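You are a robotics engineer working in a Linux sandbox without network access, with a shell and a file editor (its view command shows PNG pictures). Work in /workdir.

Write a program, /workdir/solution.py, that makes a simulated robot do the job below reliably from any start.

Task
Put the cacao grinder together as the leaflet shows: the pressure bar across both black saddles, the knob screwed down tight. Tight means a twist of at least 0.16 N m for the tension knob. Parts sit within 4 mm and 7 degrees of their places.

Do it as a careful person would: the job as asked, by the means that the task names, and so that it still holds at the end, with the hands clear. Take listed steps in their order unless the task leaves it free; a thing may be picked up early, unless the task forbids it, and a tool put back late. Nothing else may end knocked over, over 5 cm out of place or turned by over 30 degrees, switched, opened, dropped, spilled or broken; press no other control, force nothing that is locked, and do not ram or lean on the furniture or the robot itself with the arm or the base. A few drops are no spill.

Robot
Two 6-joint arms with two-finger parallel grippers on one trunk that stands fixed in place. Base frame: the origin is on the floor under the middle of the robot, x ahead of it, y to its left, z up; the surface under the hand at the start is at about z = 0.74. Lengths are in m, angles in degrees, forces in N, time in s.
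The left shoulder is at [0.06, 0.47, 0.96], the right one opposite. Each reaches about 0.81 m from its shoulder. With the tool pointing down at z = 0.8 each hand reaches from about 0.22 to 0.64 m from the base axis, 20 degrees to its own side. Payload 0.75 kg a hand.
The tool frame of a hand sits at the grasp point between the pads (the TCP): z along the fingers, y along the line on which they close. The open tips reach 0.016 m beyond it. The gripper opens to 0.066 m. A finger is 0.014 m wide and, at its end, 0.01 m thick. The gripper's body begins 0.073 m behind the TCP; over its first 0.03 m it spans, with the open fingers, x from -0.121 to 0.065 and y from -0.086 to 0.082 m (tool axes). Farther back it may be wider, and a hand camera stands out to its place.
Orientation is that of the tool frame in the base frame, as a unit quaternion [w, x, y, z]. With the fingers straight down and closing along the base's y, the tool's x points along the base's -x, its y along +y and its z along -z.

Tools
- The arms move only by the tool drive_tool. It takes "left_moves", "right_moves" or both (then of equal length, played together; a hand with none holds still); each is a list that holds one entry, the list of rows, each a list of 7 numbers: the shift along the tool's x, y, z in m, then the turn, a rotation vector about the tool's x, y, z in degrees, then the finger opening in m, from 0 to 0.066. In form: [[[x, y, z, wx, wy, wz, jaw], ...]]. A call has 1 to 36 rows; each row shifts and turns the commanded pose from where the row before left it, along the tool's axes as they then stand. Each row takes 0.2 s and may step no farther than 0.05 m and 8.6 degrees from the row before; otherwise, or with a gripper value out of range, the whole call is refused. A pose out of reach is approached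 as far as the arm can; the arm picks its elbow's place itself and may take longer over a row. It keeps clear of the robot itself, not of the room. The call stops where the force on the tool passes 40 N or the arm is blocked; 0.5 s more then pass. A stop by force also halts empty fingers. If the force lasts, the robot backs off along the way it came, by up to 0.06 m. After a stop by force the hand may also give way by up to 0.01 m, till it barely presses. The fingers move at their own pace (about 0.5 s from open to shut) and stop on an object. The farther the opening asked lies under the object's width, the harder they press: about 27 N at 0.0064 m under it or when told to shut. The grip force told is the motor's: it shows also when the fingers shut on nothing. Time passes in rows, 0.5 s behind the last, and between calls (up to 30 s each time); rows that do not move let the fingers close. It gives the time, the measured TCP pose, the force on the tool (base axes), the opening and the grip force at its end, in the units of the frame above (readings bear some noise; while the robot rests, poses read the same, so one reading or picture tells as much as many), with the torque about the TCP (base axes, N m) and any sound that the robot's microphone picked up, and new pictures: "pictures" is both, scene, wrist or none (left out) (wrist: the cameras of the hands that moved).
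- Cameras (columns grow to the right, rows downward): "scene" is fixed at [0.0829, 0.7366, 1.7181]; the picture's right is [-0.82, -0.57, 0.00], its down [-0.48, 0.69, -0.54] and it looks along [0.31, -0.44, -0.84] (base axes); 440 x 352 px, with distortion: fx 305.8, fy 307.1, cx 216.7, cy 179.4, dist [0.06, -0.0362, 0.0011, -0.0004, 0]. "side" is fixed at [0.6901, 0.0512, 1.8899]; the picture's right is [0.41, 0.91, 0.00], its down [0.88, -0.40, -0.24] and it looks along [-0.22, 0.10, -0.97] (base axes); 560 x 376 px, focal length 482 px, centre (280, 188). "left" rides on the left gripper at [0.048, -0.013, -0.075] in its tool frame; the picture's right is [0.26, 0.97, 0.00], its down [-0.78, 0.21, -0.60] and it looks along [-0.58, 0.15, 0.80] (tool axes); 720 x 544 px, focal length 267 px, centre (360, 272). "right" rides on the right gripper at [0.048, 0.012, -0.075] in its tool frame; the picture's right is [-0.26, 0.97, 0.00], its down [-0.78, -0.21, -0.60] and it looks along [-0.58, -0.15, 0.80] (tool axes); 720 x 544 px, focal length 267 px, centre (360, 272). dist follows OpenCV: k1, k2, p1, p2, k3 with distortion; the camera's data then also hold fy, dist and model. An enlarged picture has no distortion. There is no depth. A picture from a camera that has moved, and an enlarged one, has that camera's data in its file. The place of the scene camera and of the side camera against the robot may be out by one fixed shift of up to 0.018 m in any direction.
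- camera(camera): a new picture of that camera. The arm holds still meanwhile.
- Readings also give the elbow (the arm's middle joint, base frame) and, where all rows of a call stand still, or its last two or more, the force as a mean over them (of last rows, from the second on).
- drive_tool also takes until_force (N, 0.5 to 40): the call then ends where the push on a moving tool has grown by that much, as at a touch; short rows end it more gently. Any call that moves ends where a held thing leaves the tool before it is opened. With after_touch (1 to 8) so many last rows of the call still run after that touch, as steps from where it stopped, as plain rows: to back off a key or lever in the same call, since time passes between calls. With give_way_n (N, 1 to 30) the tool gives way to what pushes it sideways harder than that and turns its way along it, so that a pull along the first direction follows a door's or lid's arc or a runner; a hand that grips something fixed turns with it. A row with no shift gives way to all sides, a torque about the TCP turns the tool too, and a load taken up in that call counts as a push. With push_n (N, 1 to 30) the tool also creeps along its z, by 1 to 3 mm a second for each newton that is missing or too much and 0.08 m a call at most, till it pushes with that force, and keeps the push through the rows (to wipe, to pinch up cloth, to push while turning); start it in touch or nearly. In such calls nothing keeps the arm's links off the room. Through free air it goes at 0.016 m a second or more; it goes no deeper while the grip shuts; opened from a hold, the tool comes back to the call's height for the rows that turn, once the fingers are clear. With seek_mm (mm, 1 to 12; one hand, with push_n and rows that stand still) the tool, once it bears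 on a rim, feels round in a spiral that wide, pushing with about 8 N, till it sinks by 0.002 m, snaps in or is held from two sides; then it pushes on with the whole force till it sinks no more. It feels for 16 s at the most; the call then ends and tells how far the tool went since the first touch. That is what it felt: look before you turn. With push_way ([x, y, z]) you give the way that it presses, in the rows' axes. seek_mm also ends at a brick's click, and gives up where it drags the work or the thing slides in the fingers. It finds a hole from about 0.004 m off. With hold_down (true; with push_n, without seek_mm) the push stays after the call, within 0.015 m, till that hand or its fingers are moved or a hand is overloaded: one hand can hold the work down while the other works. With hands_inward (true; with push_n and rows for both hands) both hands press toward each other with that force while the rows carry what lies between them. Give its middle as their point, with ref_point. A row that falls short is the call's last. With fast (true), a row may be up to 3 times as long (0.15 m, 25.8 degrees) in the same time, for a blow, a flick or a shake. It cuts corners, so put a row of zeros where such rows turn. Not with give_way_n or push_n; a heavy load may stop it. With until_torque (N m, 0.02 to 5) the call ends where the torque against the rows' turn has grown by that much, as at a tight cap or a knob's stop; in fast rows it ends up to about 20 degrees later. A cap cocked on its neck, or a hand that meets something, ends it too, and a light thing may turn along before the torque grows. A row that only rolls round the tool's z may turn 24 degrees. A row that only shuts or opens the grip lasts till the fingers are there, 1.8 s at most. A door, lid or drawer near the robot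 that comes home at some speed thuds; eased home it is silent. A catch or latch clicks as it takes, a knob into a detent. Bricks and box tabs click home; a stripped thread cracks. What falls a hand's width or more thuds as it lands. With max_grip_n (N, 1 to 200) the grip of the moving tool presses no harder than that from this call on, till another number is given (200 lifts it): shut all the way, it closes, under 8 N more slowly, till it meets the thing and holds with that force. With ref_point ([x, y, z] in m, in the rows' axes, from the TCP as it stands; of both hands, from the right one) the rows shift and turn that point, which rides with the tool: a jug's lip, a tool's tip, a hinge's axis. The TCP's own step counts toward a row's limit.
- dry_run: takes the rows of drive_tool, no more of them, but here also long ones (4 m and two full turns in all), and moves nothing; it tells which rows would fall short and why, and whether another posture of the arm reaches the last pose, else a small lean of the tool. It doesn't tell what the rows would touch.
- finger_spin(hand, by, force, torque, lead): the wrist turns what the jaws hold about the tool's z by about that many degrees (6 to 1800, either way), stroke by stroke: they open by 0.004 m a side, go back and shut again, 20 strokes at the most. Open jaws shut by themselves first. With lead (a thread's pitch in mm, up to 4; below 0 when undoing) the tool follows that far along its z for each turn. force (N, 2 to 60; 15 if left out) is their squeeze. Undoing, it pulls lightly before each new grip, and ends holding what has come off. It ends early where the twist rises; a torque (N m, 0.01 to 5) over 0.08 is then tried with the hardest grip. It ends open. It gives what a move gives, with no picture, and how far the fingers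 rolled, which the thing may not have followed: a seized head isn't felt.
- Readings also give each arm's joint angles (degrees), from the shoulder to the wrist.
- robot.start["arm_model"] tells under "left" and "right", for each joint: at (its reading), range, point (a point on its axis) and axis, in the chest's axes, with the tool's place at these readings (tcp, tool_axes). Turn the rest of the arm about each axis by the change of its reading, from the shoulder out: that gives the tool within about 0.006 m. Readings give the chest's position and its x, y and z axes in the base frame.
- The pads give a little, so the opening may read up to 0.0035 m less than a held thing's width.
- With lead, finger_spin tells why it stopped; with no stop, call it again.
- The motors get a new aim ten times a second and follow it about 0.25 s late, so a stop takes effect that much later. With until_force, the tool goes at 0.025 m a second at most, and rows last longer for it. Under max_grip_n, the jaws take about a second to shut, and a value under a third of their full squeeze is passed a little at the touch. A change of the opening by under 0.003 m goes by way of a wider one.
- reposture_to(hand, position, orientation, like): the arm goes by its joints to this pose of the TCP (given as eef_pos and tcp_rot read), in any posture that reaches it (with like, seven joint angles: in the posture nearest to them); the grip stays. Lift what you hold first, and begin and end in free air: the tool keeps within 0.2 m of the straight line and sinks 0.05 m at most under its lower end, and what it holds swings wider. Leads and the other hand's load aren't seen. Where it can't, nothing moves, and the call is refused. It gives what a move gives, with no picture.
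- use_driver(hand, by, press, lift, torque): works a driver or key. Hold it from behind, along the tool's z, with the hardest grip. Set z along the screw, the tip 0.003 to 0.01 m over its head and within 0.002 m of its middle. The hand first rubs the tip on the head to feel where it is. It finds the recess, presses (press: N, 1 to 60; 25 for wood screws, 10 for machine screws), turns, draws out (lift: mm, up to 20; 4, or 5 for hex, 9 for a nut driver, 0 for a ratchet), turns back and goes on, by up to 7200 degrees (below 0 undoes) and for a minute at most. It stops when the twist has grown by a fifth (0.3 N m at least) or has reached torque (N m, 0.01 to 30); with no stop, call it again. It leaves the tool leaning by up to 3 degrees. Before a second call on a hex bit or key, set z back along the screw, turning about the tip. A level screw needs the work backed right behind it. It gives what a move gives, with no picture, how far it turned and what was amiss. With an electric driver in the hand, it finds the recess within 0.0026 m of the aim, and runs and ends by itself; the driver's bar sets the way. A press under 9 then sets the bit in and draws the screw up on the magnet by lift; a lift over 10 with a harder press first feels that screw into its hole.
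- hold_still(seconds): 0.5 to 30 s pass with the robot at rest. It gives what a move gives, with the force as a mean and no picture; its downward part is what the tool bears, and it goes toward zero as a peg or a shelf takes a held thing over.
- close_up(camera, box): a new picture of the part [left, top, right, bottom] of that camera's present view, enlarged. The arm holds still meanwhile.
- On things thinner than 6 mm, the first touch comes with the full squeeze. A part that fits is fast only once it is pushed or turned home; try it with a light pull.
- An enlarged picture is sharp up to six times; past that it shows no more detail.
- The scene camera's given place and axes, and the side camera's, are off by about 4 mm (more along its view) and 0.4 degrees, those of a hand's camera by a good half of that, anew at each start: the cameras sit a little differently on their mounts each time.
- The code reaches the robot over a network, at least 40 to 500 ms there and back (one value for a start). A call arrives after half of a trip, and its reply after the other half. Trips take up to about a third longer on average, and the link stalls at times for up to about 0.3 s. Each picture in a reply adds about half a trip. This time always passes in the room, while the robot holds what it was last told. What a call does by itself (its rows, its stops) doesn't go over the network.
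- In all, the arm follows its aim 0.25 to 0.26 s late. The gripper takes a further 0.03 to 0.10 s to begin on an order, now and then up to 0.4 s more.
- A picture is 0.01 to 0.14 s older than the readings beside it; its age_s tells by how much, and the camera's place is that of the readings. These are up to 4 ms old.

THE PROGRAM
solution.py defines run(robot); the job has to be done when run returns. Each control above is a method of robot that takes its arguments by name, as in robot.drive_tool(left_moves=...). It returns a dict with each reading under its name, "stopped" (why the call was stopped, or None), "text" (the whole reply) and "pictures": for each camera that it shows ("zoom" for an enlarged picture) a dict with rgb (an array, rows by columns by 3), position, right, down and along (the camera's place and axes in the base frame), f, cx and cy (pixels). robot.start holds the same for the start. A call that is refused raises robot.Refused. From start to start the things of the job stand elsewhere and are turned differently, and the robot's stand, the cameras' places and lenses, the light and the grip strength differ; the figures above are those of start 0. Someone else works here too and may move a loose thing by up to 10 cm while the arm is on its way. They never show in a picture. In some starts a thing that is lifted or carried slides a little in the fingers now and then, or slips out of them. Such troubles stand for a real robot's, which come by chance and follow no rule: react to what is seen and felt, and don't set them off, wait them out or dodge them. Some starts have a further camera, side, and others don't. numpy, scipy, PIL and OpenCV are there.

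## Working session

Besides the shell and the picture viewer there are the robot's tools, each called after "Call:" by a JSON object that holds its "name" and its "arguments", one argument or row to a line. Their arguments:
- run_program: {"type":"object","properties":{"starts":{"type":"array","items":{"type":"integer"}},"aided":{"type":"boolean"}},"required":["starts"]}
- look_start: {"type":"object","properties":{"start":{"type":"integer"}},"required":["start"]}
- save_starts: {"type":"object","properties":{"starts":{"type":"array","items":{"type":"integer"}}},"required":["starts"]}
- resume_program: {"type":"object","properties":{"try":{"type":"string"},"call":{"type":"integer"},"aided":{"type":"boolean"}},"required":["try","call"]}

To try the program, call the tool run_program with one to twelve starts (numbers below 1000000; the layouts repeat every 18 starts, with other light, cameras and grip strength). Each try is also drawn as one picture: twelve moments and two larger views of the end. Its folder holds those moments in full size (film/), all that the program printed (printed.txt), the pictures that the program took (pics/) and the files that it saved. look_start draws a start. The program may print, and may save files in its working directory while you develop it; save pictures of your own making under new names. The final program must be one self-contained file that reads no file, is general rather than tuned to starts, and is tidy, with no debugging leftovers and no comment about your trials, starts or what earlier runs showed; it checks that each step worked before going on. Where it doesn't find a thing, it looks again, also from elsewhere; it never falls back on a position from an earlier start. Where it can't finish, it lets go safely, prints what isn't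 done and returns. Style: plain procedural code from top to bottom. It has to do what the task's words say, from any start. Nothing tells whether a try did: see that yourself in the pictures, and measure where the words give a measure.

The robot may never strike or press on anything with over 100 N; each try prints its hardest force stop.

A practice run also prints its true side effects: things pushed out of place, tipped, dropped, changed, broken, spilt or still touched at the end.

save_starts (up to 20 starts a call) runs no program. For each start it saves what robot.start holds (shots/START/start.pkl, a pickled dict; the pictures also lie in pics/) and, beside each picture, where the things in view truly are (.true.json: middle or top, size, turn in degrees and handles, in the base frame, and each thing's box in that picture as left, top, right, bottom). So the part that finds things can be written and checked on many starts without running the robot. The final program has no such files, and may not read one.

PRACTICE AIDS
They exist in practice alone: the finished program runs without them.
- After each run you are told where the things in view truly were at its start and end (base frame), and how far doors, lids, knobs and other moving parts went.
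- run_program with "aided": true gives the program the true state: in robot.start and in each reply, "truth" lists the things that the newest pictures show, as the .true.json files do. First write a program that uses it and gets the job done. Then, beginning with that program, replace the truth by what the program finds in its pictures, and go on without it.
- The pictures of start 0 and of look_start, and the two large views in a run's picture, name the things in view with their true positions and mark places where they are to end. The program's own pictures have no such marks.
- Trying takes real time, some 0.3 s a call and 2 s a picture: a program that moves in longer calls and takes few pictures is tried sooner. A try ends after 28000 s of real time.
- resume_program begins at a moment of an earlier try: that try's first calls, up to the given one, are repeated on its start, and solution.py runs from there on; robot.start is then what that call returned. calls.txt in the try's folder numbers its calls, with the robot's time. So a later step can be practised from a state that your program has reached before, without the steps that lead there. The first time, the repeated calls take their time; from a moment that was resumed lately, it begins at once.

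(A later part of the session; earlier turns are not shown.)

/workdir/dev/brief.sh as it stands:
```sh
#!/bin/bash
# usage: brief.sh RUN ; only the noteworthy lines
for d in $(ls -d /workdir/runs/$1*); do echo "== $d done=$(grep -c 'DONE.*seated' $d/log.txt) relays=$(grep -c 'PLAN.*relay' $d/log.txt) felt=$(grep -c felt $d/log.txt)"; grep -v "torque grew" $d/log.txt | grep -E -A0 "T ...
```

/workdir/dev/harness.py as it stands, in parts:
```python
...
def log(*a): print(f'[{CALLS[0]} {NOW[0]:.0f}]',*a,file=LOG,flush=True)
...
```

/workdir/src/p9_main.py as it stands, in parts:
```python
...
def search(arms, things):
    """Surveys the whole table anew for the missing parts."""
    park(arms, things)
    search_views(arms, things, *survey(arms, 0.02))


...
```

Call:
{"name": "run_program", "arguments": {
  "starts": [30,31,33,34,43],
  "aided": true
}}

```text
start 30: the program ran to its end; ended at 1261 s after 715 calls; force stops 0; side effects: none; picture: runs/039_start30/film.png
truly, at the start (base frame, m): grinder base middle [0.512, 0.305, 0.858], turned -91.0 degrees; grinder drum middle [0.598, 0.547, 0.79], turned 2.0 degrees; thrust ring middle [0.36, 0.3, 0.758], turned 151.0 degrees; runner cradle middle [0.543, 0.107, 0.783], turned 94.0 degrees; stone runner middle [0.325, 0.47, 0.78], turned -136.0 degrees; runner saddle middle [0.344, 0.192, 0.773], turned 40.0 degrees; drum scraper middle [0.3, 0.047, 0.759], turned 176.0 degrees; spring seat middle [0.393, 0.492, 0.758], turned 139.0 degrees; stone runner middle [0.402, 0.696, 0.78], turned -154.0 degrees; runner saddle middle [0.411, 0.032, 0.773], turned -91.0 degrees; drum scraper middle [0.566, -0.163, 0.745], turned -37.0 degrees; spring seat middle [0.395, 0.116, 0.758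], turned 1.0 degrees; pressure bar middle [0.351, 0.039, 0.759], turned -91.0 degrees; pressure spring middle [0.322, 0.715, 0.764], turned 88.0 degrees; tension knob middle [0.419, -0.067, 0.766], turned -27.0 degrees; scraper holder middle [0.549, -0.056, 0.774], turned -91.0 degrees
truly, at the end (base frame, m): grinder base middle [0.512, 0.306, 0.858], turned -91.0 degrees; grinder drum middle [0.512, 0.306, 0.864], turned -102.0 degrees; thrust ring middle [0.513, 0.306, 0.882], turned 56.0 degrees; runner cradle middle [0.512, 0.306, 0.874], turned 89.0 degrees; stone runner middle [0.513, 0.357, 0.866], turned -90.0 degrees; runner saddle middle [0.511, 0.255, 0.889], turned -91.0 degrees; drum scraper middle [0.575, 0.305, 0.881], turned -1.0 degrees; spring seat middle [0.512, 0.306, 0.95], turned -49.0 degrees; stone runner middle [0.512, 0.256, 0.866], turned -91.0 degrees; runner saddle middle [0.512, 0.359, 0.889], turned 89.0 degrees; drum scraper middle [0.449, 0.307, 0.881], turned 0.0 degrees; spring seat middle [0.512, 0.306, 0.922], turned 147.0 degrees; pressure bar middle [0.512, 0.306, 0.913], turned 88.0 degrees; pressure spring middle [0.512, 0.306, 0.936], turned 149.0 degrees; tension knob middle [0.512, 0.306, 0.967], turned -27.0 degrees; runner rest middle [0.364, 0.609, 0.759], turned -91.0 degrees
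The grinder is put together and its knob is tight.

start 31: the program ran to its end; ended at 1457 s after 935 calls; force stops 0; side effects: none; picture: runs/039_start31/film.png
truly, at the start (base frame, m): grinder base middle [0.467, 0.265, 0.858], turned -90.0 degrees; grinder drum middle [0.451, 0.489, 0.79], turned 175.0 degrees; thrust ring middle [0.315, 0.441, 0.758], turned 176.0 degrees; runner cradle middle [0.479, 0.033, 0.783], turned -177.0 degrees; stone runner middle [0.301, 0.671, 0.78], turned 49.0 degrees; runner saddle middle [0.361, 0.099, 0.773], turned -46.0 degrees; drum scraper middle [0.519, -0.162, 0.757], turned -64.0 degrees; spring seat middle [0.288, 0.167, 0.758], turned 176.0 degrees; stone runner middle [0.393, 0.667, 0.78], turned 39.0 degrees; runner saddle middle [0.395, -0.093, 0.773], turned -6.0 degrees; drum scraper middle [0.569, -0.177, 0.779], turned 150.0 degrees; spring seat middle [0.299, 0.215, 0.758], turned -159.0 degrees; pressure bar middle [0.316, -0.084, 0.759], turned -78.0 degrees; pressure spring middle [0.288, 0.091, 0.764], turned 125.0 degrees; tension knob middle [0.604, 0.192, 0.766], turned -9.0 degrees; scraper holder middle [0.514, -0.095, 0.774], turned -90.0 degrees
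truly, at the end (base frame, m): grinder base middle [0.423, 0.276, 0.858], turned -88.0 degrees; grinder drum middle [0.424, 0.276, 0.864], turned 174.0 degrees; thrust ring middle [0.423, 0.276, 0.882], turned -87.0 degrees; runner cradle middle [0.423, 0.276, 0.874], turned -87.0 degrees; stone runner middle [0.421, 0.327, 0.866], turned -87.0 degrees; runner saddle middle [0.421, 0.326, 0.889], turned -87.0 degrees; drum scraper middle [0.361, 0.273, 0.881], turned 3.0 degrees; spring seat middle [0.423, 0.276, 0.95], turned -75.0 degrees; stone runner middle [0.427, 0.226, 0.866], turned -87.0 degrees; runner saddle middle [0.427, 0.225, 0.889], turned -87.0 degrees; drum scraper middle [0.486, 0.28, 0.881], turned -177.0 degrees; spring seat middle [0.423, 0.276, 0.922], turned 0.0 degrees; pressure bar middle [0.423, 0.276, 0.913], turned 93.0 degrees; pressure spring middle [0.424, 0.276, 0.936], turned 67.0 degrees; tension knob middle [0.423, 0.276, 0.967], turned -24.0 degrees; runner rest middle [0.311, 0.565, 0.759], turned -90.0 degrees
The grinder is put together and its knob is tight.

start 33: the program ran to its end; ended at 1501 s after 832 calls; force stops 0; side effects: none; picture: runs/039_start33/film.png
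truly, at the start (base frame, m): grinder base middle [0.512, 0.21, 0.858], turned -90.0 degrees; grinder drum middle [0.541, 0.488, 0.79], turned 115.0 degrees; thrust ring middle [0.318, 0.177, 0.758], turned 160.0 degrees; runner cradle middle [0.57, -0.019, 0.783], turned -101.0 degrees; stone runner middle [0.343, 0.323, 0.78], turned 125.0 degrees; runner saddle middle [0.675, 0.154, 0.759], turned 96.0 degrees; drum scraper middle [0.617, -0.179, 0.759], turned -25.0 degrees; spring seat middle [0.3, 0.123, 0.758], turned -79.0 degrees; stone runner middle [0.326, 0.408, 0.78], turned 89.0 degrees; runner saddle middle [0.452, -0.164, 0.773], turned 127.0 degrees; drum scraper middle [0.41, -0.08, 0.759], turned -177.0 degrees; spring seat middle [0.38, 0.16, 0.758], turned 40.0 degrees; pressure bar middle [0.358, -0.06, 0.759], turned -90.0 degrees; pressure spring middle [0.646, 0.292, 0.764], turned 73.0 degrees; tension knob middle [0.339, 0.053, 0.766], turned -78.0 degrees; green cutting board middle [0.473, 0.21, 0.747], turned -90.0 degrees
truly, at the end (base frame, m): grinder base middle [0.468, 0.263, 0.858], turned -95.0 degrees; grinder drum middle [0.469, 0.263, 0.864], turned 157.0 degrees; thrust ring middle [0.468, 0.263, 0.882], turned 54.0 degrees; runner cradle middle [0.468, 0.263, 0.874], turned -98.0 degrees; stone runner middle [0.476, 0.312, 0.866], turned 83.0 degrees; runner saddle middle [0.476, 0.313, 0.889], turned 82.0 degrees; drum scraper middle [0.53, 0.254, 0.881], turned -8.0 degrees; spring seat middle [0.468, 0.263, 0.922], turned 112.0 degrees; stone runner middle [0.461, 0.213, 0.866], turned 82.0 degrees; runner saddle middle [0.461, 0.214, 0.889], turned -98.0 degrees; drum scraper middle [0.406, 0.272, 0.881], turned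 172.0 degrees; spring seat middle [0.468, 0.263, 0.95], turned 70.0 degrees; pressure bar middle [0.468, 0.263, 0.913], turned 83.0 degrees; pressure spring middle [0.468, 0.262, 0.936], turned -122.0 degrees; tension knob middle [0.468, 0.263, 0.967], turned 161.0 degrees; runner rest middle [0.358, 0.51, 0.759], turned -90.0 degrees
The grinder is put together and its knob is tight.

start 34: the program ran to its end; ended at 1752 s after 985 calls; force stops 0; side effects: none; picture: runs/039_start34/film.png
truly, at the start (base frame, m): grinder base middle [0.562, 0.26, 0.858], turned -90.0 degrees; grinder drum middle [0.594, 0.527, 0.79], turned -10.0 degrees; thrust ring middle [0.428, 0.432, 0.758], turned 1.0 degrees; runner cradle middle [0.598, 0.045, 0.783], turned -90.0 degrees; stone runner middle [0.42, 0.723, 0.765], turned -156.0 degrees; runner saddle middle [0.528, -0.107, 0.773], turned 1.0 degrees; drum scraper middle [0.413, -0.111, 0.759], turned -59.0 degrees; spring seat middle [0.382, 0.369, 0.758], turned -145.0 degrees; stone runner middle [0.36, 0.474, 0.78], turned 72.0 degrees; runner saddle middle [0.634, -0.178, 0.766], turned -85.0 degrees; drum scraper middle [0.714, 0.11, 0.779], turned 101.0 degrees; spring seat middle [0.432, 0.383, 0.758], turned -167.0 degrees; pressure bar middle [0.417, 0.003, 0.759], turned 167.0 degrees; pressure spring middle [0.364, 0.316, 0.764], turned -171.0 degrees; tension knob middle [0.354, 0.123, 0.766], turned 169.0 degrees; green cutting board middle [0.523, 0.26, 0.747], turned -90.0 degrees
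truly, at the end (base frame, m): grinder base middle [0.518, 0.28, 0.858], turned -91.0 degrees; grinder drum middle [0.519, 0.281, 0.864], turned 34.0 degrees; thrust ring middle [0.518, 0.28, 0.882], turned -32.0 degrees; runner cradle middle [0.519, 0.281, 0.874], turned -89.0 degrees; stone runner middle [0.52, 0.231, 0.866], turned 91.0 degrees; runner saddle middle [0.52, 0.229, 0.889], turned -89.0 degrees; drum scraper middle [0.581, 0.282, 0.881], turned 1.0 degrees; spring seat middle [0.519, 0.28, 0.922], turned -123.0 degrees; stone runner middle [0.517, 0.33, 0.866], turned -89.0 degrees; runner saddle middle [0.518, 0.333, 0.889], turned -89.0 degrees; drum scraper middle [0.456, 0.279, 0.881], turned 1.0 degrees; spring seat middle [0.519, 0.28, 0.95], turned 145.0 degrees; pressure bar middle [0.519, 0.28, 0.913], turned 90.0 degrees; pressure spring middle [0.519, 0.28, 0.936], turned 55.0 degrees; tension knob middle [0.518, 0.28, 0.967], turned 171.0 degrees; runner rest middle [0.408, 0.56, 0.759], turned -90.0 degrees
The grinder is put together and its knob is tight.

start 43: the program ran to its end; ended at 1556 s after 903 calls; force stops 0; side effects: none; picture: runs/039_start43/film.png
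truly, at the start (base frame, m): grinder base middle [0.634, 0.232, 0.858], turned 3.0 degrees; grinder drum middle [0.603, 0.54, 0.79], turned -116.0 degrees; thrust ring middle [0.692, 0.375, 0.758], turned -135.0 degrees; runner cradle middle [0.607, 0.033, 0.783], turned -89.0 degrees; stone runner middle [0.447, 0.717, 0.765], turned -97.0 degrees; runner saddle middle [0.47, 0.264, 0.773], turned -25.0 degrees; drum scraper middle [0.576, -0.177, 0.757], turned -140.0 degrees; spring seat middle [0.362, 0.377, 0.758], turned 50.0 degrees; stone runner middle [0.435, 0.411, 0.78], turned 82.0 degrees; runner saddle middle [0.387, 0.119, 0.773], turned -7.0 degrees; drum scraper middle [0.453, -0.12, 0.759], turned 77.0 degrees; spring seat middle [0.346, 0.434, 0.758], turned 127.0 degrees; pressure bar middle [0.393, 0.232, 0.759], turned -70.0 degrees; pressure spring middle [0.629, 0.389, 0.764], turned 18.0 degrees; tension knob middle [0.368, -0.037, 0.766], turned 128.0 degrees; scraper holder middle [0.619, -0.112, 0.774], turned -89.0 degrees
truly, at the end (base frame, m): grinder base middle [0.519, 0.263, 0.858], turned 1.0 degrees; grinder drum middle [0.519, 0.263, 0.864], turned 140.0 degrees; thrust ring middle [0.52, 0.264, 0.882], turned -15.0 degrees; runner cradle middle [0.519, 0.264, 0.874], turned -179.0 degrees; stone runner middle [0.468, 0.262, 0.866], turned 1.0 degrees; runner saddle middle [0.569, 0.265, 0.889], turned 2.0 degrees; drum scraper middle [0.518, 0.326, 0.881], turned 91.0 degrees; spring seat middle [0.52, 0.264, 0.922], turned 31.0 degrees; stone runner middle [0.57, 0.264, 0.866], turned -179.0 degrees; runner saddle middle [0.469, 0.262, 0.889], turned 1.0 degrees; drum scraper middle [0.521, 0.201, 0.881], turned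 92.0 degrees; spring seat middle [0.52, 0.264, 0.95], turned 143.0 degrees; pressure bar middle [0.519, 0.264, 0.913], turned 1.0 degrees; pressure spring middle [0.521, 0.265, 0.936], turned 170.0 degrees; tension knob middle [0.519, 0.264, 0.967], turned 26.0 degrees; runner rest middle [0.408, 0.544, 0.759], turned -89.0 degrees
The grinder is put together and its knob is tight.
```

```bash
cd /workdir; dev/brief.sh 039 130
```

```text
== /workdir/runs/039_start30 done=14 relays=1 felt=0
[91 134] INSPECT [332. 471. 754.] ['runner'] -> [('runner', array([332., 471., 780.]), np.float64(0.56))]
[429 714] DONE scraper   [456, 32, 759, 85, -90.0]
[713 1254] SCREW None [ -0.1   0.1 201.3] [ -0.1  -0.8 118.9]
[715 1261] END cpu 191 rss 563
== /workdir/runs/039_start31 done=14 relays=5 felt=1
[92 126] INSPECT [399. 668. 754.] ['runner'] -> [('runner', array([399., 668., 780.]), np.float64(0.35))]
[92 126] PULL [-45.   0.   0.] -53
[112 180] BIG AGAIN base True [-0.7  2.  -1.9] [0.1 0.1 2. ]
[137 226] TROUBLE seat missed  [288, 167, 758, 0, 176.0]
[159 268] DONE seat   [296, 35, 758, 0, -30.0]
[269 455] STOPPED drive_tool stopped in row 8 (left hand): the held thing left the tool; the commanded pose is now the measured on
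[292 483] INSPECT [394. 646. 754.] ['runner'] -> [('runner', array([394., 646., 780.]), np.float64(0.49))]
[292 483] TROUBLE runner slipped  [389, 646, 779, 72, 71.0]
[380 626] STOPPED drive_tool stopped in row 2 (left hand): it sank and bears again, or is held from two sides; the commanded pose 
[452 736] DONE scraper   [403, -84, 759, 85, -180.0]
[504 815] TROUBLE scraper not there  [561, -197, 745, 85, 155.0]
[524 852] DONE scraper   [405, -84, 759, 85, 1.0]
[933 1451] SCREW None [ -0.5  -0.6 200.8] [  0.4  -0.3 -26.2]
[935 1457] END cpu 271 rss 580
== /workdir/runs/039_start33 done=14 relays=4 felt=0
[93 153] INSPECT [354. -60. 754.] ['bar'] -> [('bar', array([355., -60., 757.]), np.float64(0.64))]
[93 153] PULL [-32.5   56.29   0.  ] 45
[116 215] BIG AGAIN base True [-2.1  0.2 -0.8] [ 0.1  0.  -5.2]
[143 269] DONE saddle   [430, 54, 773, 0, 90.0]
[254 472] STOPPED drive_tool stopped in row 6 (left hand): the held thing left the tool; the commanded pose is now the measured on
[394 697] DONE saddle   [416, 57, 773, 0, -149.0]
[497 873] DONE scraper   [462, -4, 759, 85, -90.0]
[561 983] TROUBLE bar lies otherwise  [358, -60, 759, 0, -90.0]
[830 1493] SCREW None [ -0.3  -0.5 201.4] [  0.7   0.2 165.3]
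[832 1500] END cpu 236 rss 498
== /workdir/runs/039_start34 done=14 relays=7 felt=6
[107 155] DONE runner   [481, 627, 780, 38, 150.0]
[107 155] PULL [-38.97  22.5    0.  ] -52
[127 216] BIG AGAIN base True [-1.2 -0.4 -1.8] [-0.1  0.1 -0.5]
[151 266] DONE scraper   [409, 150, 759, 85, -154.0]
[362 612] DONE saddle   [542, 30, 773, 0, -30.0]
[428 725] DONE saddle   [541, 31, 773, 0, 61.0]
[457 783] DONE saddle   [556, 494, 773, 0, 0.0]
[482 831] STOPPED drive_tool stopped in row 2 (left hand): it sank and bears again, or is held from two sides; the commanded pose 
[512 882] DONE scraper   [378, -104, 759, 85, -180.0]
[524 909] STOPPED drive_tool stopped in row 11 (left hand): the held thing left the tool; the commanded pose is now the measured o
[540 936] TROUBLE scraper slipped  [375, -99, 759, 85, 180.0]
[609 1050] DONE scraper   [543, 567, 759, 85, -150.0]
[734 1242] STOPPED drive_tool stopped in row 2 (left hand): it sank and bears again, or is held from two sides; the commanded pose
[737 1256] STOPPED drive_tool stopped in row 2 (left hand): it sank and bears again, or is held from two sides; the commanded pose
[743 1294] STOPPED drive_tool stopped in row 2 (left hand): it sank and bears again, or is held from two sides; the commanded pose
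[746 1300] STOPPED drive_tool stopped in row 2 (left hand): it sank and bears again, or is held from two sides; the commanded pose
[747 1300]  NOT HOME 10.4
[751 1304] LAY DOWN
[773 1330] TROUBLE seat askew in the hand  [408, 49, 758, 0, -31.0]
[983 1745] SCREW None [ -0.1  -0.3 200.9] [ -1.   -0.7 171.2]
[985 1752] END cpu 339 rss 538
== /workdir/runs/039_start43 done=14 relays=5 felt=5
[92 127] INSPECT [444. 738. 740.] ['runner'] -> [('runner', array([446., 758., 766.]), np.float64(0.43))]
[121 197] DONE runner   [488, 616, 780, 112, -29.0]
[143 256] DONE saddle   [393, 642, 773, 0, 179.0]
[143 256] PULL [-101.42   27.18    0.  ] 45
[168 320] BIG AGAIN base True [ 0.7 -0.2 -0.2] [ 0.   0.1 -1. ]
[194 392] STOPPED drive_tool stopped in row 2 (left hand): it sank and bears again, or is held from two sides; the commanded pose 
[313 572] STOPPED drive_tool stopped in row 2 (left hand): it sank and bears again, or is held from two sides; the commanded pose 
[443 760] STOPPED drive_tool stopped in row 2 (left hand): it sank and bears again, or is held from two sides; the commanded pose 
[472 817] STOPPED drive_tool stopped in row 2 (left hand): it sank and bears again, or is held from two sides; the commanded pose 
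[502 868] DONE scraper   [449, -106, 759, 85, -120.0]
[566 975] DONE scraper   [416, 106, 759, 85, -60.0]
[630 1080] DONE bar   [620, 557, 759, 0, -30.0]
[676 1150] STOPPED drive_tool stopped in row 2 (left hand): it sank and bears again, or is held from two sides; the commanded pose
[901 1550] SCREW None [  0.6  -0.4 201.5] [-0.1 -0.3 78. ]
[903 1556] END cpu 287 rss 545
```

```bash
cd /workdir; cat > dev/f2.py <<'E'
import re,glob,numpy as np,sys
for f in sorted(glob.glob('/workdir/runs/03[7-9]*/log.txt')+glob.glob('/workdir/runs/04*/log.txt'))[int(sys.argv[1]):]:
    out=[];c=None;last=None
    for l in open(f):
        m=re.search(r'refit (\w+) \[([^\]]*)\] \[([^\]]*)\]',l)
        if m: last=np.array(m.group(2).split(),float),np.array(m.group(3).split(),float)
        m=re.search(r'DONE (\w+) +seated \[([^\]]*)\]',l)
        if m:
            v=np.array(eval(m.group(2).replace('None','0')),float); n=m.group(1)
            if n=='cradle': c=v; out.append(f'cr {v[4]%90:.0f}')
            if n in('runner','saddle','scraper') and c is not None:
                d=v[:2]-c[:2]; out.append(f"{n[:2]} {np.hypot(*d):.0f}/{np.degrees(np.arctan2(d[1],d[0]))%90:.0f}({last[0][:2]@d/np.hypot(*d):+.1f})")
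            if n=='bar': out.append(f'bar {v[4]%90:.0f}')
    print(f.split('/')[3][1:],' '.join(out))
E
python dev/f2.py 0; awk '/PLAN cradle.*final/{f=1} f' runs/039_start33/log.txt | grep -E "carrier|PLAN|refit cradle" | head -24 | cut -c1-110
```

```text
37_start1 cr 5 ru 52/5(+2.0) ru 51/4(+2.4) sa 52/5(+1.5) sa 49/6(-1.5) sc 61/5(-1.1) sc 62/5(-1.3) bar 6
37_start10 
37_start2 cr 89 ru 51/0(+1.6) ru 50/0(-0.8) sa 51/88(+0.4) sa 51/88(-0.2) sc 62/89(-0.1) sc 63/89(+0.4) bar 0
37_start3 cr 88 ru 52/88(+2.1) ru 51/89(+1.2) sa 50/88(-0.3) sa 51/0(-0.7) sc 63/0(+0.4) sc 63/0(+0.5) bar 86
37_start7 cr 9 ru 51/9(-0.1) ru 54/5(+2.5) sa 49/8(-0.1) sa 52/7(+0.4) sc 61/8(-0.4) sc 63/11(-1.0) bar 8
38_start19 cr 8 ru 50/8(-0.6) ru 50/8(+0.4) sa 50/8(-0.6) sa 51/7(+0.5) sc 62/7(-1.7) sc 63/9(-1.1) bar 10
38_start25 cr 4 ru 50/6(-0.4) ru 50/2(-1.3) sa 49/4(+0.5) sa 52/1(+0.9) sc 62/1(-0.4) sc 60/11(+1.0) bar 3
38_start26 cr 89 ru 50/87(-0.6) ru 49/1(-0.7) sa 52/1(+0.6) sa 50/0(-0.3) sc 62/88(+0.5) sc 61/0(-0.4) bar 0
38_start28 cr 0 ru 50/0(-0.9) ru 50/89(-0.6) sa 50/89(-1.3) sa 51/0(+1.2) sc 63/87(+0.5) sc 61/88(+0.5) bar 0
38_start29 cr 0 ru 51/89(+1.0) ru 53/1(+2.7) sa 54/89(+0.5) sa 53/1(+1.6) sc 62/2(-0.2) sc 62/2(-1.0) bar 3
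39_start30 cr 89 ru 51/89(+0.5) ru 51/0(-0.7) sa 51/0(+0.2) sa 52/1(+1.0) sc 63/0(+0.5) sc 63/0(+0.2) bar 88
39_start31 cr 2 ru 50/3(+1.0) ru 49/4(-1.8) sa 50/5(-0.9) sa 50/2(+1.3) sc 62/3(-1.1) sc 62/4(-0.3) bar 3
39_start33 cr 85 ru 50/82(-0.6) ru 48/83(-1.6) sa 50/84(+0.3) sa 50/83(-0.5) sc 63/82(+0.3) sc 62/82(-0.7) bar 83
39_start34 cr 89 ru 49/1(-1.0) ru 51/0(-0.6) sa 51/1(-0.2) sa 52/2(+0.5) sc 62/1(-0.8) sc 63/2(+1.2) bar 0
39_start43 cr 1 ru 51/1(+0.3) ru 52/0(+1.3) sa 50/2(+0.2) sa 49/0(-1.0) sc 62/2(-0.6) sc 62/1(-0.2) bar 1
[217 413] PLAN cradle left 5.0 final tilt -45 -45 w 46 from [567. -19. 784.] to [466. 264. 875.] cpu 155
[235 446]   refit cradle [-0.1 -0.3  0.7] [-0.8  0.1  0. ] 0.67
[236 446]   carrier base [-2.4 -1.1 -0.1] [ 0.  -0.   0.7] True
[258 475]   refit cradle [ 2.9 -0.   1. ] [ 0.1  0.4 -0.7] 0.68
[258 475] PLAN runner left 0.9 final tilt -10 -7 w 52 from [322. 409. 780.] to [462. 212. 868.] cpu 161
[273 505]   carrier cradle [-1.2  1.5 -0.9] [-0.2 -0.1 -0. ] True
[289 525]   carrier cradle [-0.4 -0.2 -0.2] [-0.1  0.  -1.5] True
[298 538]   carrier cradle [-0.4  0.2 -0. ] [0.  0.  0.2] True
[311 556] PLAN runner left 4.3 final tilt -28 -15 w 52 from [339. 324. 780.] to [471. 315. 866.] cpu 170
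[329 590]   carrier cradle [-0.3 -1.4  0.1] [ 0.3 -0.  -1.6] True
[344 609] PLAN saddle left 0.7 final tilt -7 -7 w 16 from [428.  54. 773.] to [472. 313. 890.] cpu 175
[359 635]   carrier cradle [ 0.3 -0.  -0.5] [ 0.  -0.1  1. ] True
[371 654] PLAN saddle right 6.3 relay tilt 30 30 w 16 from [ 448. -164.  773.] to [414.  55. 773.] cpu 181
[394 697] PLAN saddle left 0.7 final tilt 0 0 w 16 from [412.  58. 773.] to [459. 213. 889.] cpu 183
[412 730]   carrier cradle [0.4 1.3 0.3] [-0.3  0.1  0.1] True
[430 754] PLAN scraper left 4.6 final tilt -41 45 w 42 from [407. -80. 759.] to [403. 272. 881.] cpu 191
[452 795]   carrier cradle [-0.5 -0.8 -0.2] [ 0.2 -0.2 -1. ] True
[468 817] PLAN scraper right 9.2 relay tilt 26 26 w 42 from [ 614. -180.  759.] to [459.  -5. 759.] cpu 197
[497 873] PLAN scraper left 3.1 final tilt 41 -45 w 42 from [459.  -3. 759.] to [527. 255. 881.] cpu 199
[539 945]   carrier cradle [-0.2 -0.1  0.2] [ 0.1  0.1 -0.2] True
[557 971] PLAN bar left 30.9 relay tilt -7 0 w 22 from [355. -60. 757.] to [594. 445. 759.] cpu 204
[561 983] PLAN bar left 2.5 final tilt 15 15 w 22 from [354. -59. 759.] to [464. 263. 913.] cpu 206
[601 1042]   carrier base [ 1.   0.6 -0.1] [ 0.1 -0.   0. ] True
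[617 1064] PLAN seat left 2.8 final tilt 0 0 w 26 from [296. 124. 758.] to [465. 264. 922.] cpu 212
```

View /workdir/runs/039_start33/film.png

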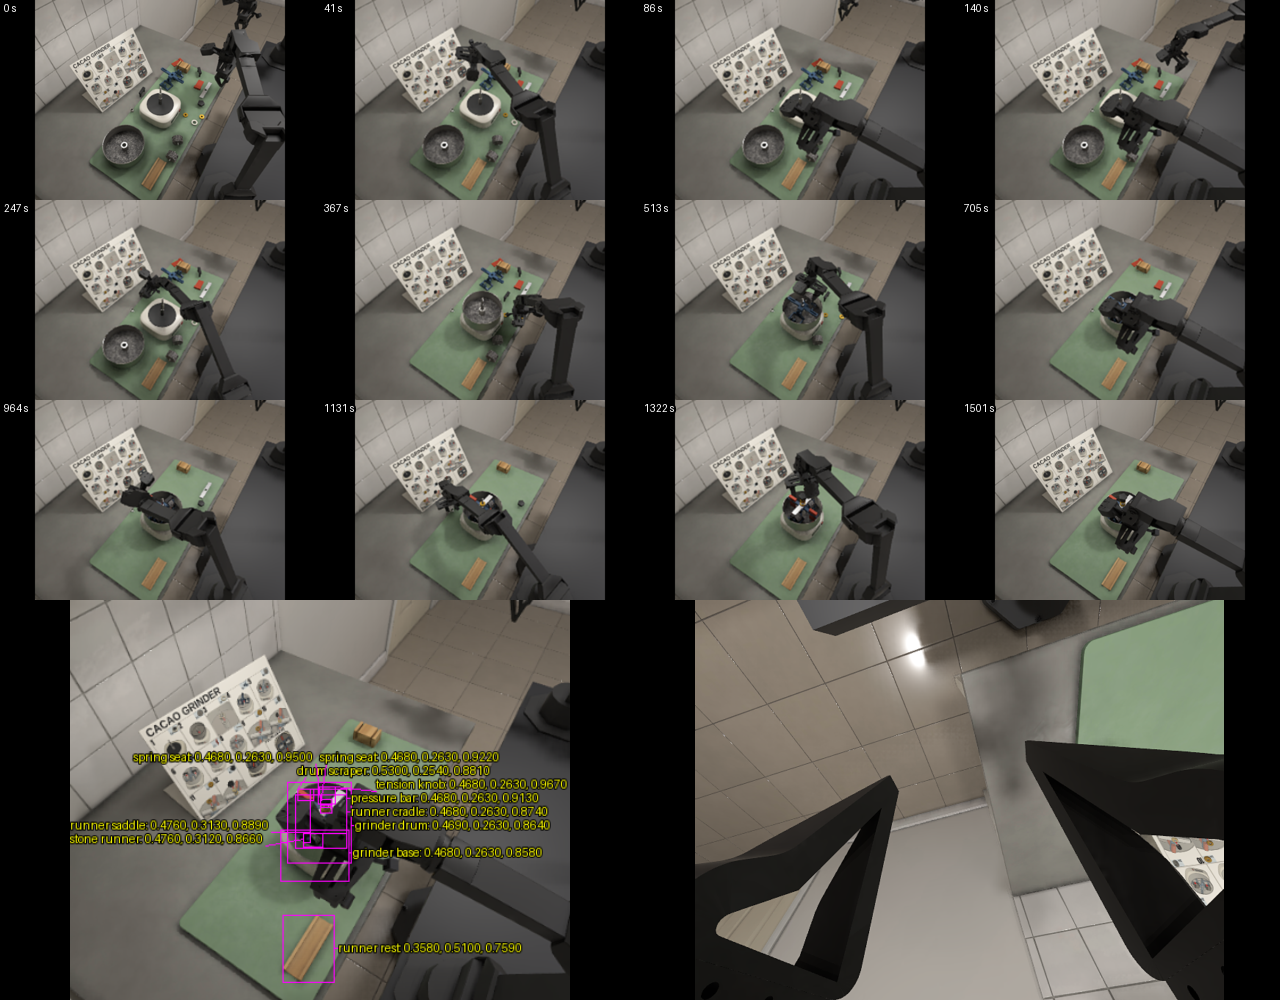

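```bash
cd /workdir && wc -l src/*.py && ls runs | tail -20
```

```text
    62 src/p0_head.py
   138 src/p1_shape.py
    64 src/p2_parts.py
   210 src/p3_fit.py
   243 src/p4_arm.py
   113 src/p5_calib.py
   417 src/p6_find.py
   443 src/p7_plan.py
   607 src/p8_act.py
   266 src/p9_main.py
  2563 total
036_start1
036_start17
036_start5
036_start7
036_start9
037_start1
037_start10
037_start2
037_start3
037_start7
038_start19
038_start25
038_start26
038_start28
038_start29
039_start30
039_start31
039_start33
039_start34
039_start43
```

```bash
cd /workdir && cat src/p9_main.py
```

```text
# ---------------------------------------------------------------- searching

# Places of the hand, with its heading, slant and spin, from which the cameras take in the whole table.
SURVEY = {
    "left": [(0.33, 0.46, 1.05, 0, 0, 0), (0.45, 0.35, 1.05, -70, 25, 80), (0.33, 0.28, 1.06, 0, -5, 0),
             (0.33, 0, 1.05, -60, 15, -60), (0.4, 0.1, 1.05, 10, 20, -20), (0.5, 0.08, 1.05, -40, 28, -40),
             (0.55, 0.3, 1.05, -20, 10, -20), (0.62, 0.14, 1.05, -30, 45, -150), (0.68, 0.42, 1.04, -5, 35, 160),
             (0.55, 0.62, 1.04, 0, 5, 0), (0.34, 0.68, 1.05, 10, 0, 10)],
    "right": [(0.33, -0.3, 1.05, 0, 0, 0), (0.33, -0.02, 1.05, 55, 12, 55), (0.4, -0.05, 1.05, 10, 25, 20),
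              (0.52, -0.08, 1.05, 40, 28, 40), (0.55, -0.32, 1.04, 15, 5, 15), (0.64, -0.2, 1.05, 25, 40, 150),
              (0.42, -0.1, 1.05, 80, 25, -60)],
}


def board_end(arm, views):
    """How far to the left the board goes; a wall may stand close beyond it."""
    balance_colours(arm, views)
    green = np.uint8(mean_from_above(views, BOARD_TOP)[0][..., 1] > 0.5)
    return np.percentile(GRID[cv2.morphologyEx(green, cv2.MORPH_OPEN, np.ones((8, 8))) > 0][:, 1], 99)


def survey(arms, drawn_back=0.0):
    """Wide and enlarged views of the table from high above it. The arms start and end parked."""
    wide, sharp = [], []
    for arm in arms:
        arm["jaw"] = OPEN
        for x, y, z, heading, slant, spin in SURVEY[arm["hand"]]:
            place = x - drawn_back, y if y < 0.5 else min(y, board_end(arm, wide) - 0.02), z
            follow(arm, [solve(arm["side"], frame(rot(z=heading) @ rot(y=-slant) @ DOWN @ rot(z=spin), place))], rest=2)
            wide.append(take_picture(arm))
            sharp += [enlarged(arm, box) for box in ((20, 0, 380, 272), (340, 0, 700, 272))]
        follow(arm, [ready_joints(arm)])
    return wide, sharp


def first_look(arms):
    """Calibrates the arms and gives the things on the table; none if the big ones are not found."""
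    for drawn_back in (0, 0.03, 0.015):
        for arm in arms:
            arm["errors"] = USUAL_ERRORS
            sync(arm, ready_joints(arm))
        wide, sharp = survey(arms, drawn_back)
        for arm in arms:
            own = [view for view in wide if view["arm"] is arm]
            find_fingers(arm, own)
            balance_colours(arm, [place_view(view) for view in own])
        sharp = [place_view(view) for view in sharp]
        things, sightings = map_big_things(arms, wide, sharp)
        if all(sum(seen["thing"] is thing and seen["miss"] < 8 for seen in sightings) >= 3 for thing in things):
            face_front(named(things, "base")[0], wide, things)
            find_fixtures(wide, wide + sharp, things)
            search_views(arms, things, wide, sharp)
            return things
    return []


def forget(things, thing):
    things[:] = [other for other in things if other is not thing]


def inspect(arms, things, spot, names):
    """Looks closely at the spot from two sides, and adds the thing that lies there if it is of one of these kinds."""
    board, views = named(things, "board")[0], []
    radius = 0.012 + max(SHAPES[name]["reach"] for name in names)
    for _ in range(2):
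        views += look_at(arms, things, spot + 0.01 * UP, radius, views)[1:]
    found = sorted(filter(None, (try_kind(name, spot, views, board, all_but(things)) for name in names)), key=doubt)
    if found and doubt(found[0]) < 0.5 and not any(overlap(found[0], other) for other in all_but(things)):
        things.append({**found[0], "sure": True})


def search_views(arms, things, wide, sharp):
    """Adds the missing things that the views show, with a closer look at doubtful ones and at unexplained spots."""
    board = named(things, "board")[0]
    find_parts(wide, wide + sharp, things)
    for thing in [thing for thing in loose(things) if "share" in thing and not thing.get("sure")]:
        if doubt(thing) > 0.36:
            forget(things, thing)
            inspect(arms, things, np.r_[middle(thing)[:2], surface_at(board, middle(thing))], [thing["name"]])
        thing["sure"] = True
    if missing(things):
        looks = 0
        for spot in promising_spots(*stand_out(wide, board, all_but(things)), board, all_but(things)):
            names = set(kinds_by_colour(spot, wide + sharp, all_but(things))) & set(missing(things))
            if names and looks < 8 and not covered(spot, all_but(things)):
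                inspect(arms, things, spot, sorted(names))
                looks += 1


def search(arms, things):
    """Surveys the whole table anew for the missing parts."""
    park(arms, things)
    search_views(arms, things, *survey(arms, 0.02))


def find_big_again(arms, things, thing):
    """Looks around for the base, the drum or the cradle, and moves what rides on it along. Tells whether it is found."""
    riders, views, found = riders_of(thing, things), [], [(np.eye(4), 0.0)]
    firm = [thing] + named(riders[1:], "drum")
    blockers = placed(all_but(things, *riders))
    for _ in range(2):
        views += look_at(arms, things, middle(thing) * [1, 1, 0] + (BOARD_TOP + 0.06) * UP, 0.12, views)[:1]
    guesses = []
    for view, yaw in itertools.product(views, range(-40, 41, 10) if thing["name"] == "base" else range(0, RESTS[thing["name"]][0][1], 10)):
        motion = upright(thing["pose"], BOARD_TOP) @ turn(z=yaw) @ inv(thing["pose"])
        scene = [(shape, motion @ T) for shape, T in placed(firm)]
        guesses += [(score, slide @ motion) for score, slide in slide_search(view, scene, 0.12, blockers)]
    for _, motion in sorted(guesses, key=lambda guess: -guess[0])[:4]:
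        for reach in (0.02, 0.005):
            motion = upright(motion @ thing["pose"], BOARD_TOP) @ inv(thing["pose"])
            scene = [(shape, motion @ T) for shape, T in placed(firm)]
            step, share, _ = fit(views, scene, spread((30, 30, 1), (0.2, 0.2, 10)), reach, blockers)
            motion = step @ motion
        found.append((motion, share))
    motion, share = max(found, key=lambda pair: pair[1])
    for rider in riders if share > 0.4 else ():
        rider["pose"] = motion @ rider["pose"]
    return share > 0.4


def find_again(arms, things, thing):
    """Looks for a loose thing that isn't where it was thought to be."""
    if thing["name"] in ("drum", "cradle"):
        find_big_again(arms, things, thing)
        return
    forget(things, thing)
    spot, wide, sharp = middle(thing) * [1, 1, 0] + BOARD_TOP * UP, [], []
    for _ in range(2):
        views = look_at(arms, things, spot, 0.12, wide)
        wide, sharp = wide + views[:1], sharp + views[1:]
    if wide:
        search_views(arms, things, wide, sharp)


# ---------------------------------------------------------------- the job

def is_seated(arms, things, thing, goal, views):
    """Looks whether the part sits at the goal, from other sides too if these views don't show it there.

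    If it is seen near the goal but out of place, that pose is kept."""
    before, thing["pose"], earlier = thing["pose"], goal, []
    for _ in range(3):
        views = views or look_at(arms, things, middle(thing), thing["shape"]["reach"] + 0.01, earlier)[1:]
        pose, share = refit(thing, views, things, spread(2, 3), 3 * MM) if views else (goal, 0)
        coloured = thing["name"] not in LOOKS or has_its_colour({**thing, "pose": pose}, views, all_but(things, thing), 0.6)
        if coloured and share > {"ring": 0.72, "runner": 0.42}.get(thing["name"], 0.46):
            if thing["name"] in ROUND + ("runner",):
                pose = pose @ turn(z=rotvec(inv(pose) @ goal)[2])
            distance, angle = gap(pose @ frame(p=thing["shape"]["middle"]), goal @ frame(p=thing["shape"]["middle"]))
            seated = distance < 4 * MM and angle < 7
            thing["pose"] = goal if seated and thing["name"] not in ("cradle", "runner") else pose
            return seated
        views, earlier = [], earlier + views
    thing["pose"] = before
    return None


def carry_out(plan, arms, things):
    """Makes one planned move, and keeps track of the part whatever becomes of it. Gives what went wrong, or None."""
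    arm, thing = plan["arm"], plan["thing"]
    park(arms, things, but=arm)
    trouble = pick_up(plan, things) or put_down(plan, things)
    if not trouble and plan["final"] and thing["name"] == "knob":
        trouble = screw_down(arms, arm, thing, things)
        thing["seated"], thing["tight"] = trouble != "not there", not trouble
    elif not trouble:
        withdraw(arm, max(HOVER, plan["lift"] + 0.012))
    elif arm["held"] and holds(arm):
        lay_down(arm, arms, things)
    elif arm["held"]:
        withdraw(arm, HOVER)
    if trouble in ("seat not there", "stuck"):
        find_big_again(arms, things, named(things, "base")[0])
    if trouble == "lies otherwise" or thing.get("seated"):
        return trouble
    if plan["final"] and thing["name"] != "knob" and norm((thing["pose"] - plan["to"])[:2, 3]) < 0.02:
        goal, views = shift(z=-plan["drop"]) @ plan["to"], [] if trouble else [take_picture(arm, corners_of(thing))]
        found = thing["seated"] = is_seated(arms, things, thing, goal, views)
    elif trouble in ("not there", "slipped"):
        found = None
    else:
        found = check_lying(thing, [take_picture(arm, corners_of(thing))], things)
    if found is None:
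        find_again(arms, things, thing)
    return trouble


def make_way(arms, things):
    """Sees to it that every part and every seat can be reached when its turn comes."""
    base, board = named(things, "base")[0], named(things, "board")[0]
    for _ in range(8):
        later, in_the_way, tool = plan_pull(arms, things)
        may_roll_off = [runner for runner in loose(things, "runner") if surface_at(board, middle(runner)) == TABLE]
        plans = (plan_move(arms, things, part, foreseen(later, part["name"])) for part in may_roll_off + in_the_way)
        plan = next((plan for plan in plans if np.isfinite(plan["cost"])), None)
        if plan:
            carry_out(plan, arms, things)
        elif tool is not None and not in_the_way:
            pull_base(arms, things, tool, (named(later, "base")[0]["pose"] - base["pose"])[:3, 3])
            find_big_again(arms, things, base)
        else:
            break
    for _ in range(8):
        plan = plan_fetch(arms, things)
        if not plan:
            break
        carry_out(plan, arms, things)


def fit_part(arms, things, name):
    """Brings one part of this kind to its seat. Tells whether it sits there."""
    troubles = []
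    while len(troubles) < 12:
        if not loose(things, name):
            troubles += ["not found"] * 5
            search(arms, things)
            continue
        plan = min((plan_move(arms, things, part) for part in loose(things, name)), key=lambda option: option["cost"])
        if not np.isfinite(plan["cost"]):
            troubles += ["out of reach"] * 5
            find_again(arms, things, plan["thing"])
            continue
        plan["insist"] = troubles[-2:] == ["lies otherwise"] * 2
        troubles.append(carry_out(plan, arms, things))
        if plan["thing"].get("seated"):
            return True
    return False


def open_steps(things):
    return STEPS[sum(bool(thing.get("seated")) for thing in things):]


def work(arms, things):
    """Does what is left of the job, and ends with the hands empty and clear."""
    for arm in arms:
        sync(arm, arm["q"])
        if arm["held"]:
            lay_down(arm, arms, things)
    if not things:
        things += first_look(arms)
    if things:
        if open_steps(things) == STEPS:
            make_way(arms, things)
        for name in open_steps(things):
            if not fit_part(arms, things, name):
                break
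        park(arms, things)


def run(robot):
    arms, things = [make_arm(robot, hand) for hand in ("left", "right")], []
    for _ in range(4):
        try:
            work(arms, things)
            break
        except (robot.Refused, ValueError, IndexError) as error:
            print("Interrupted:", error)
    if open_steps(things):
        print("Not done: these parts are not fitted:", ", ".join(open_steps(things)))
    elif not named(things, "knob")[0].get("tight"):
        print("Not done: the knob is not tight.")
    else:
        print("The grinder is put together and its knob is tight.")
```

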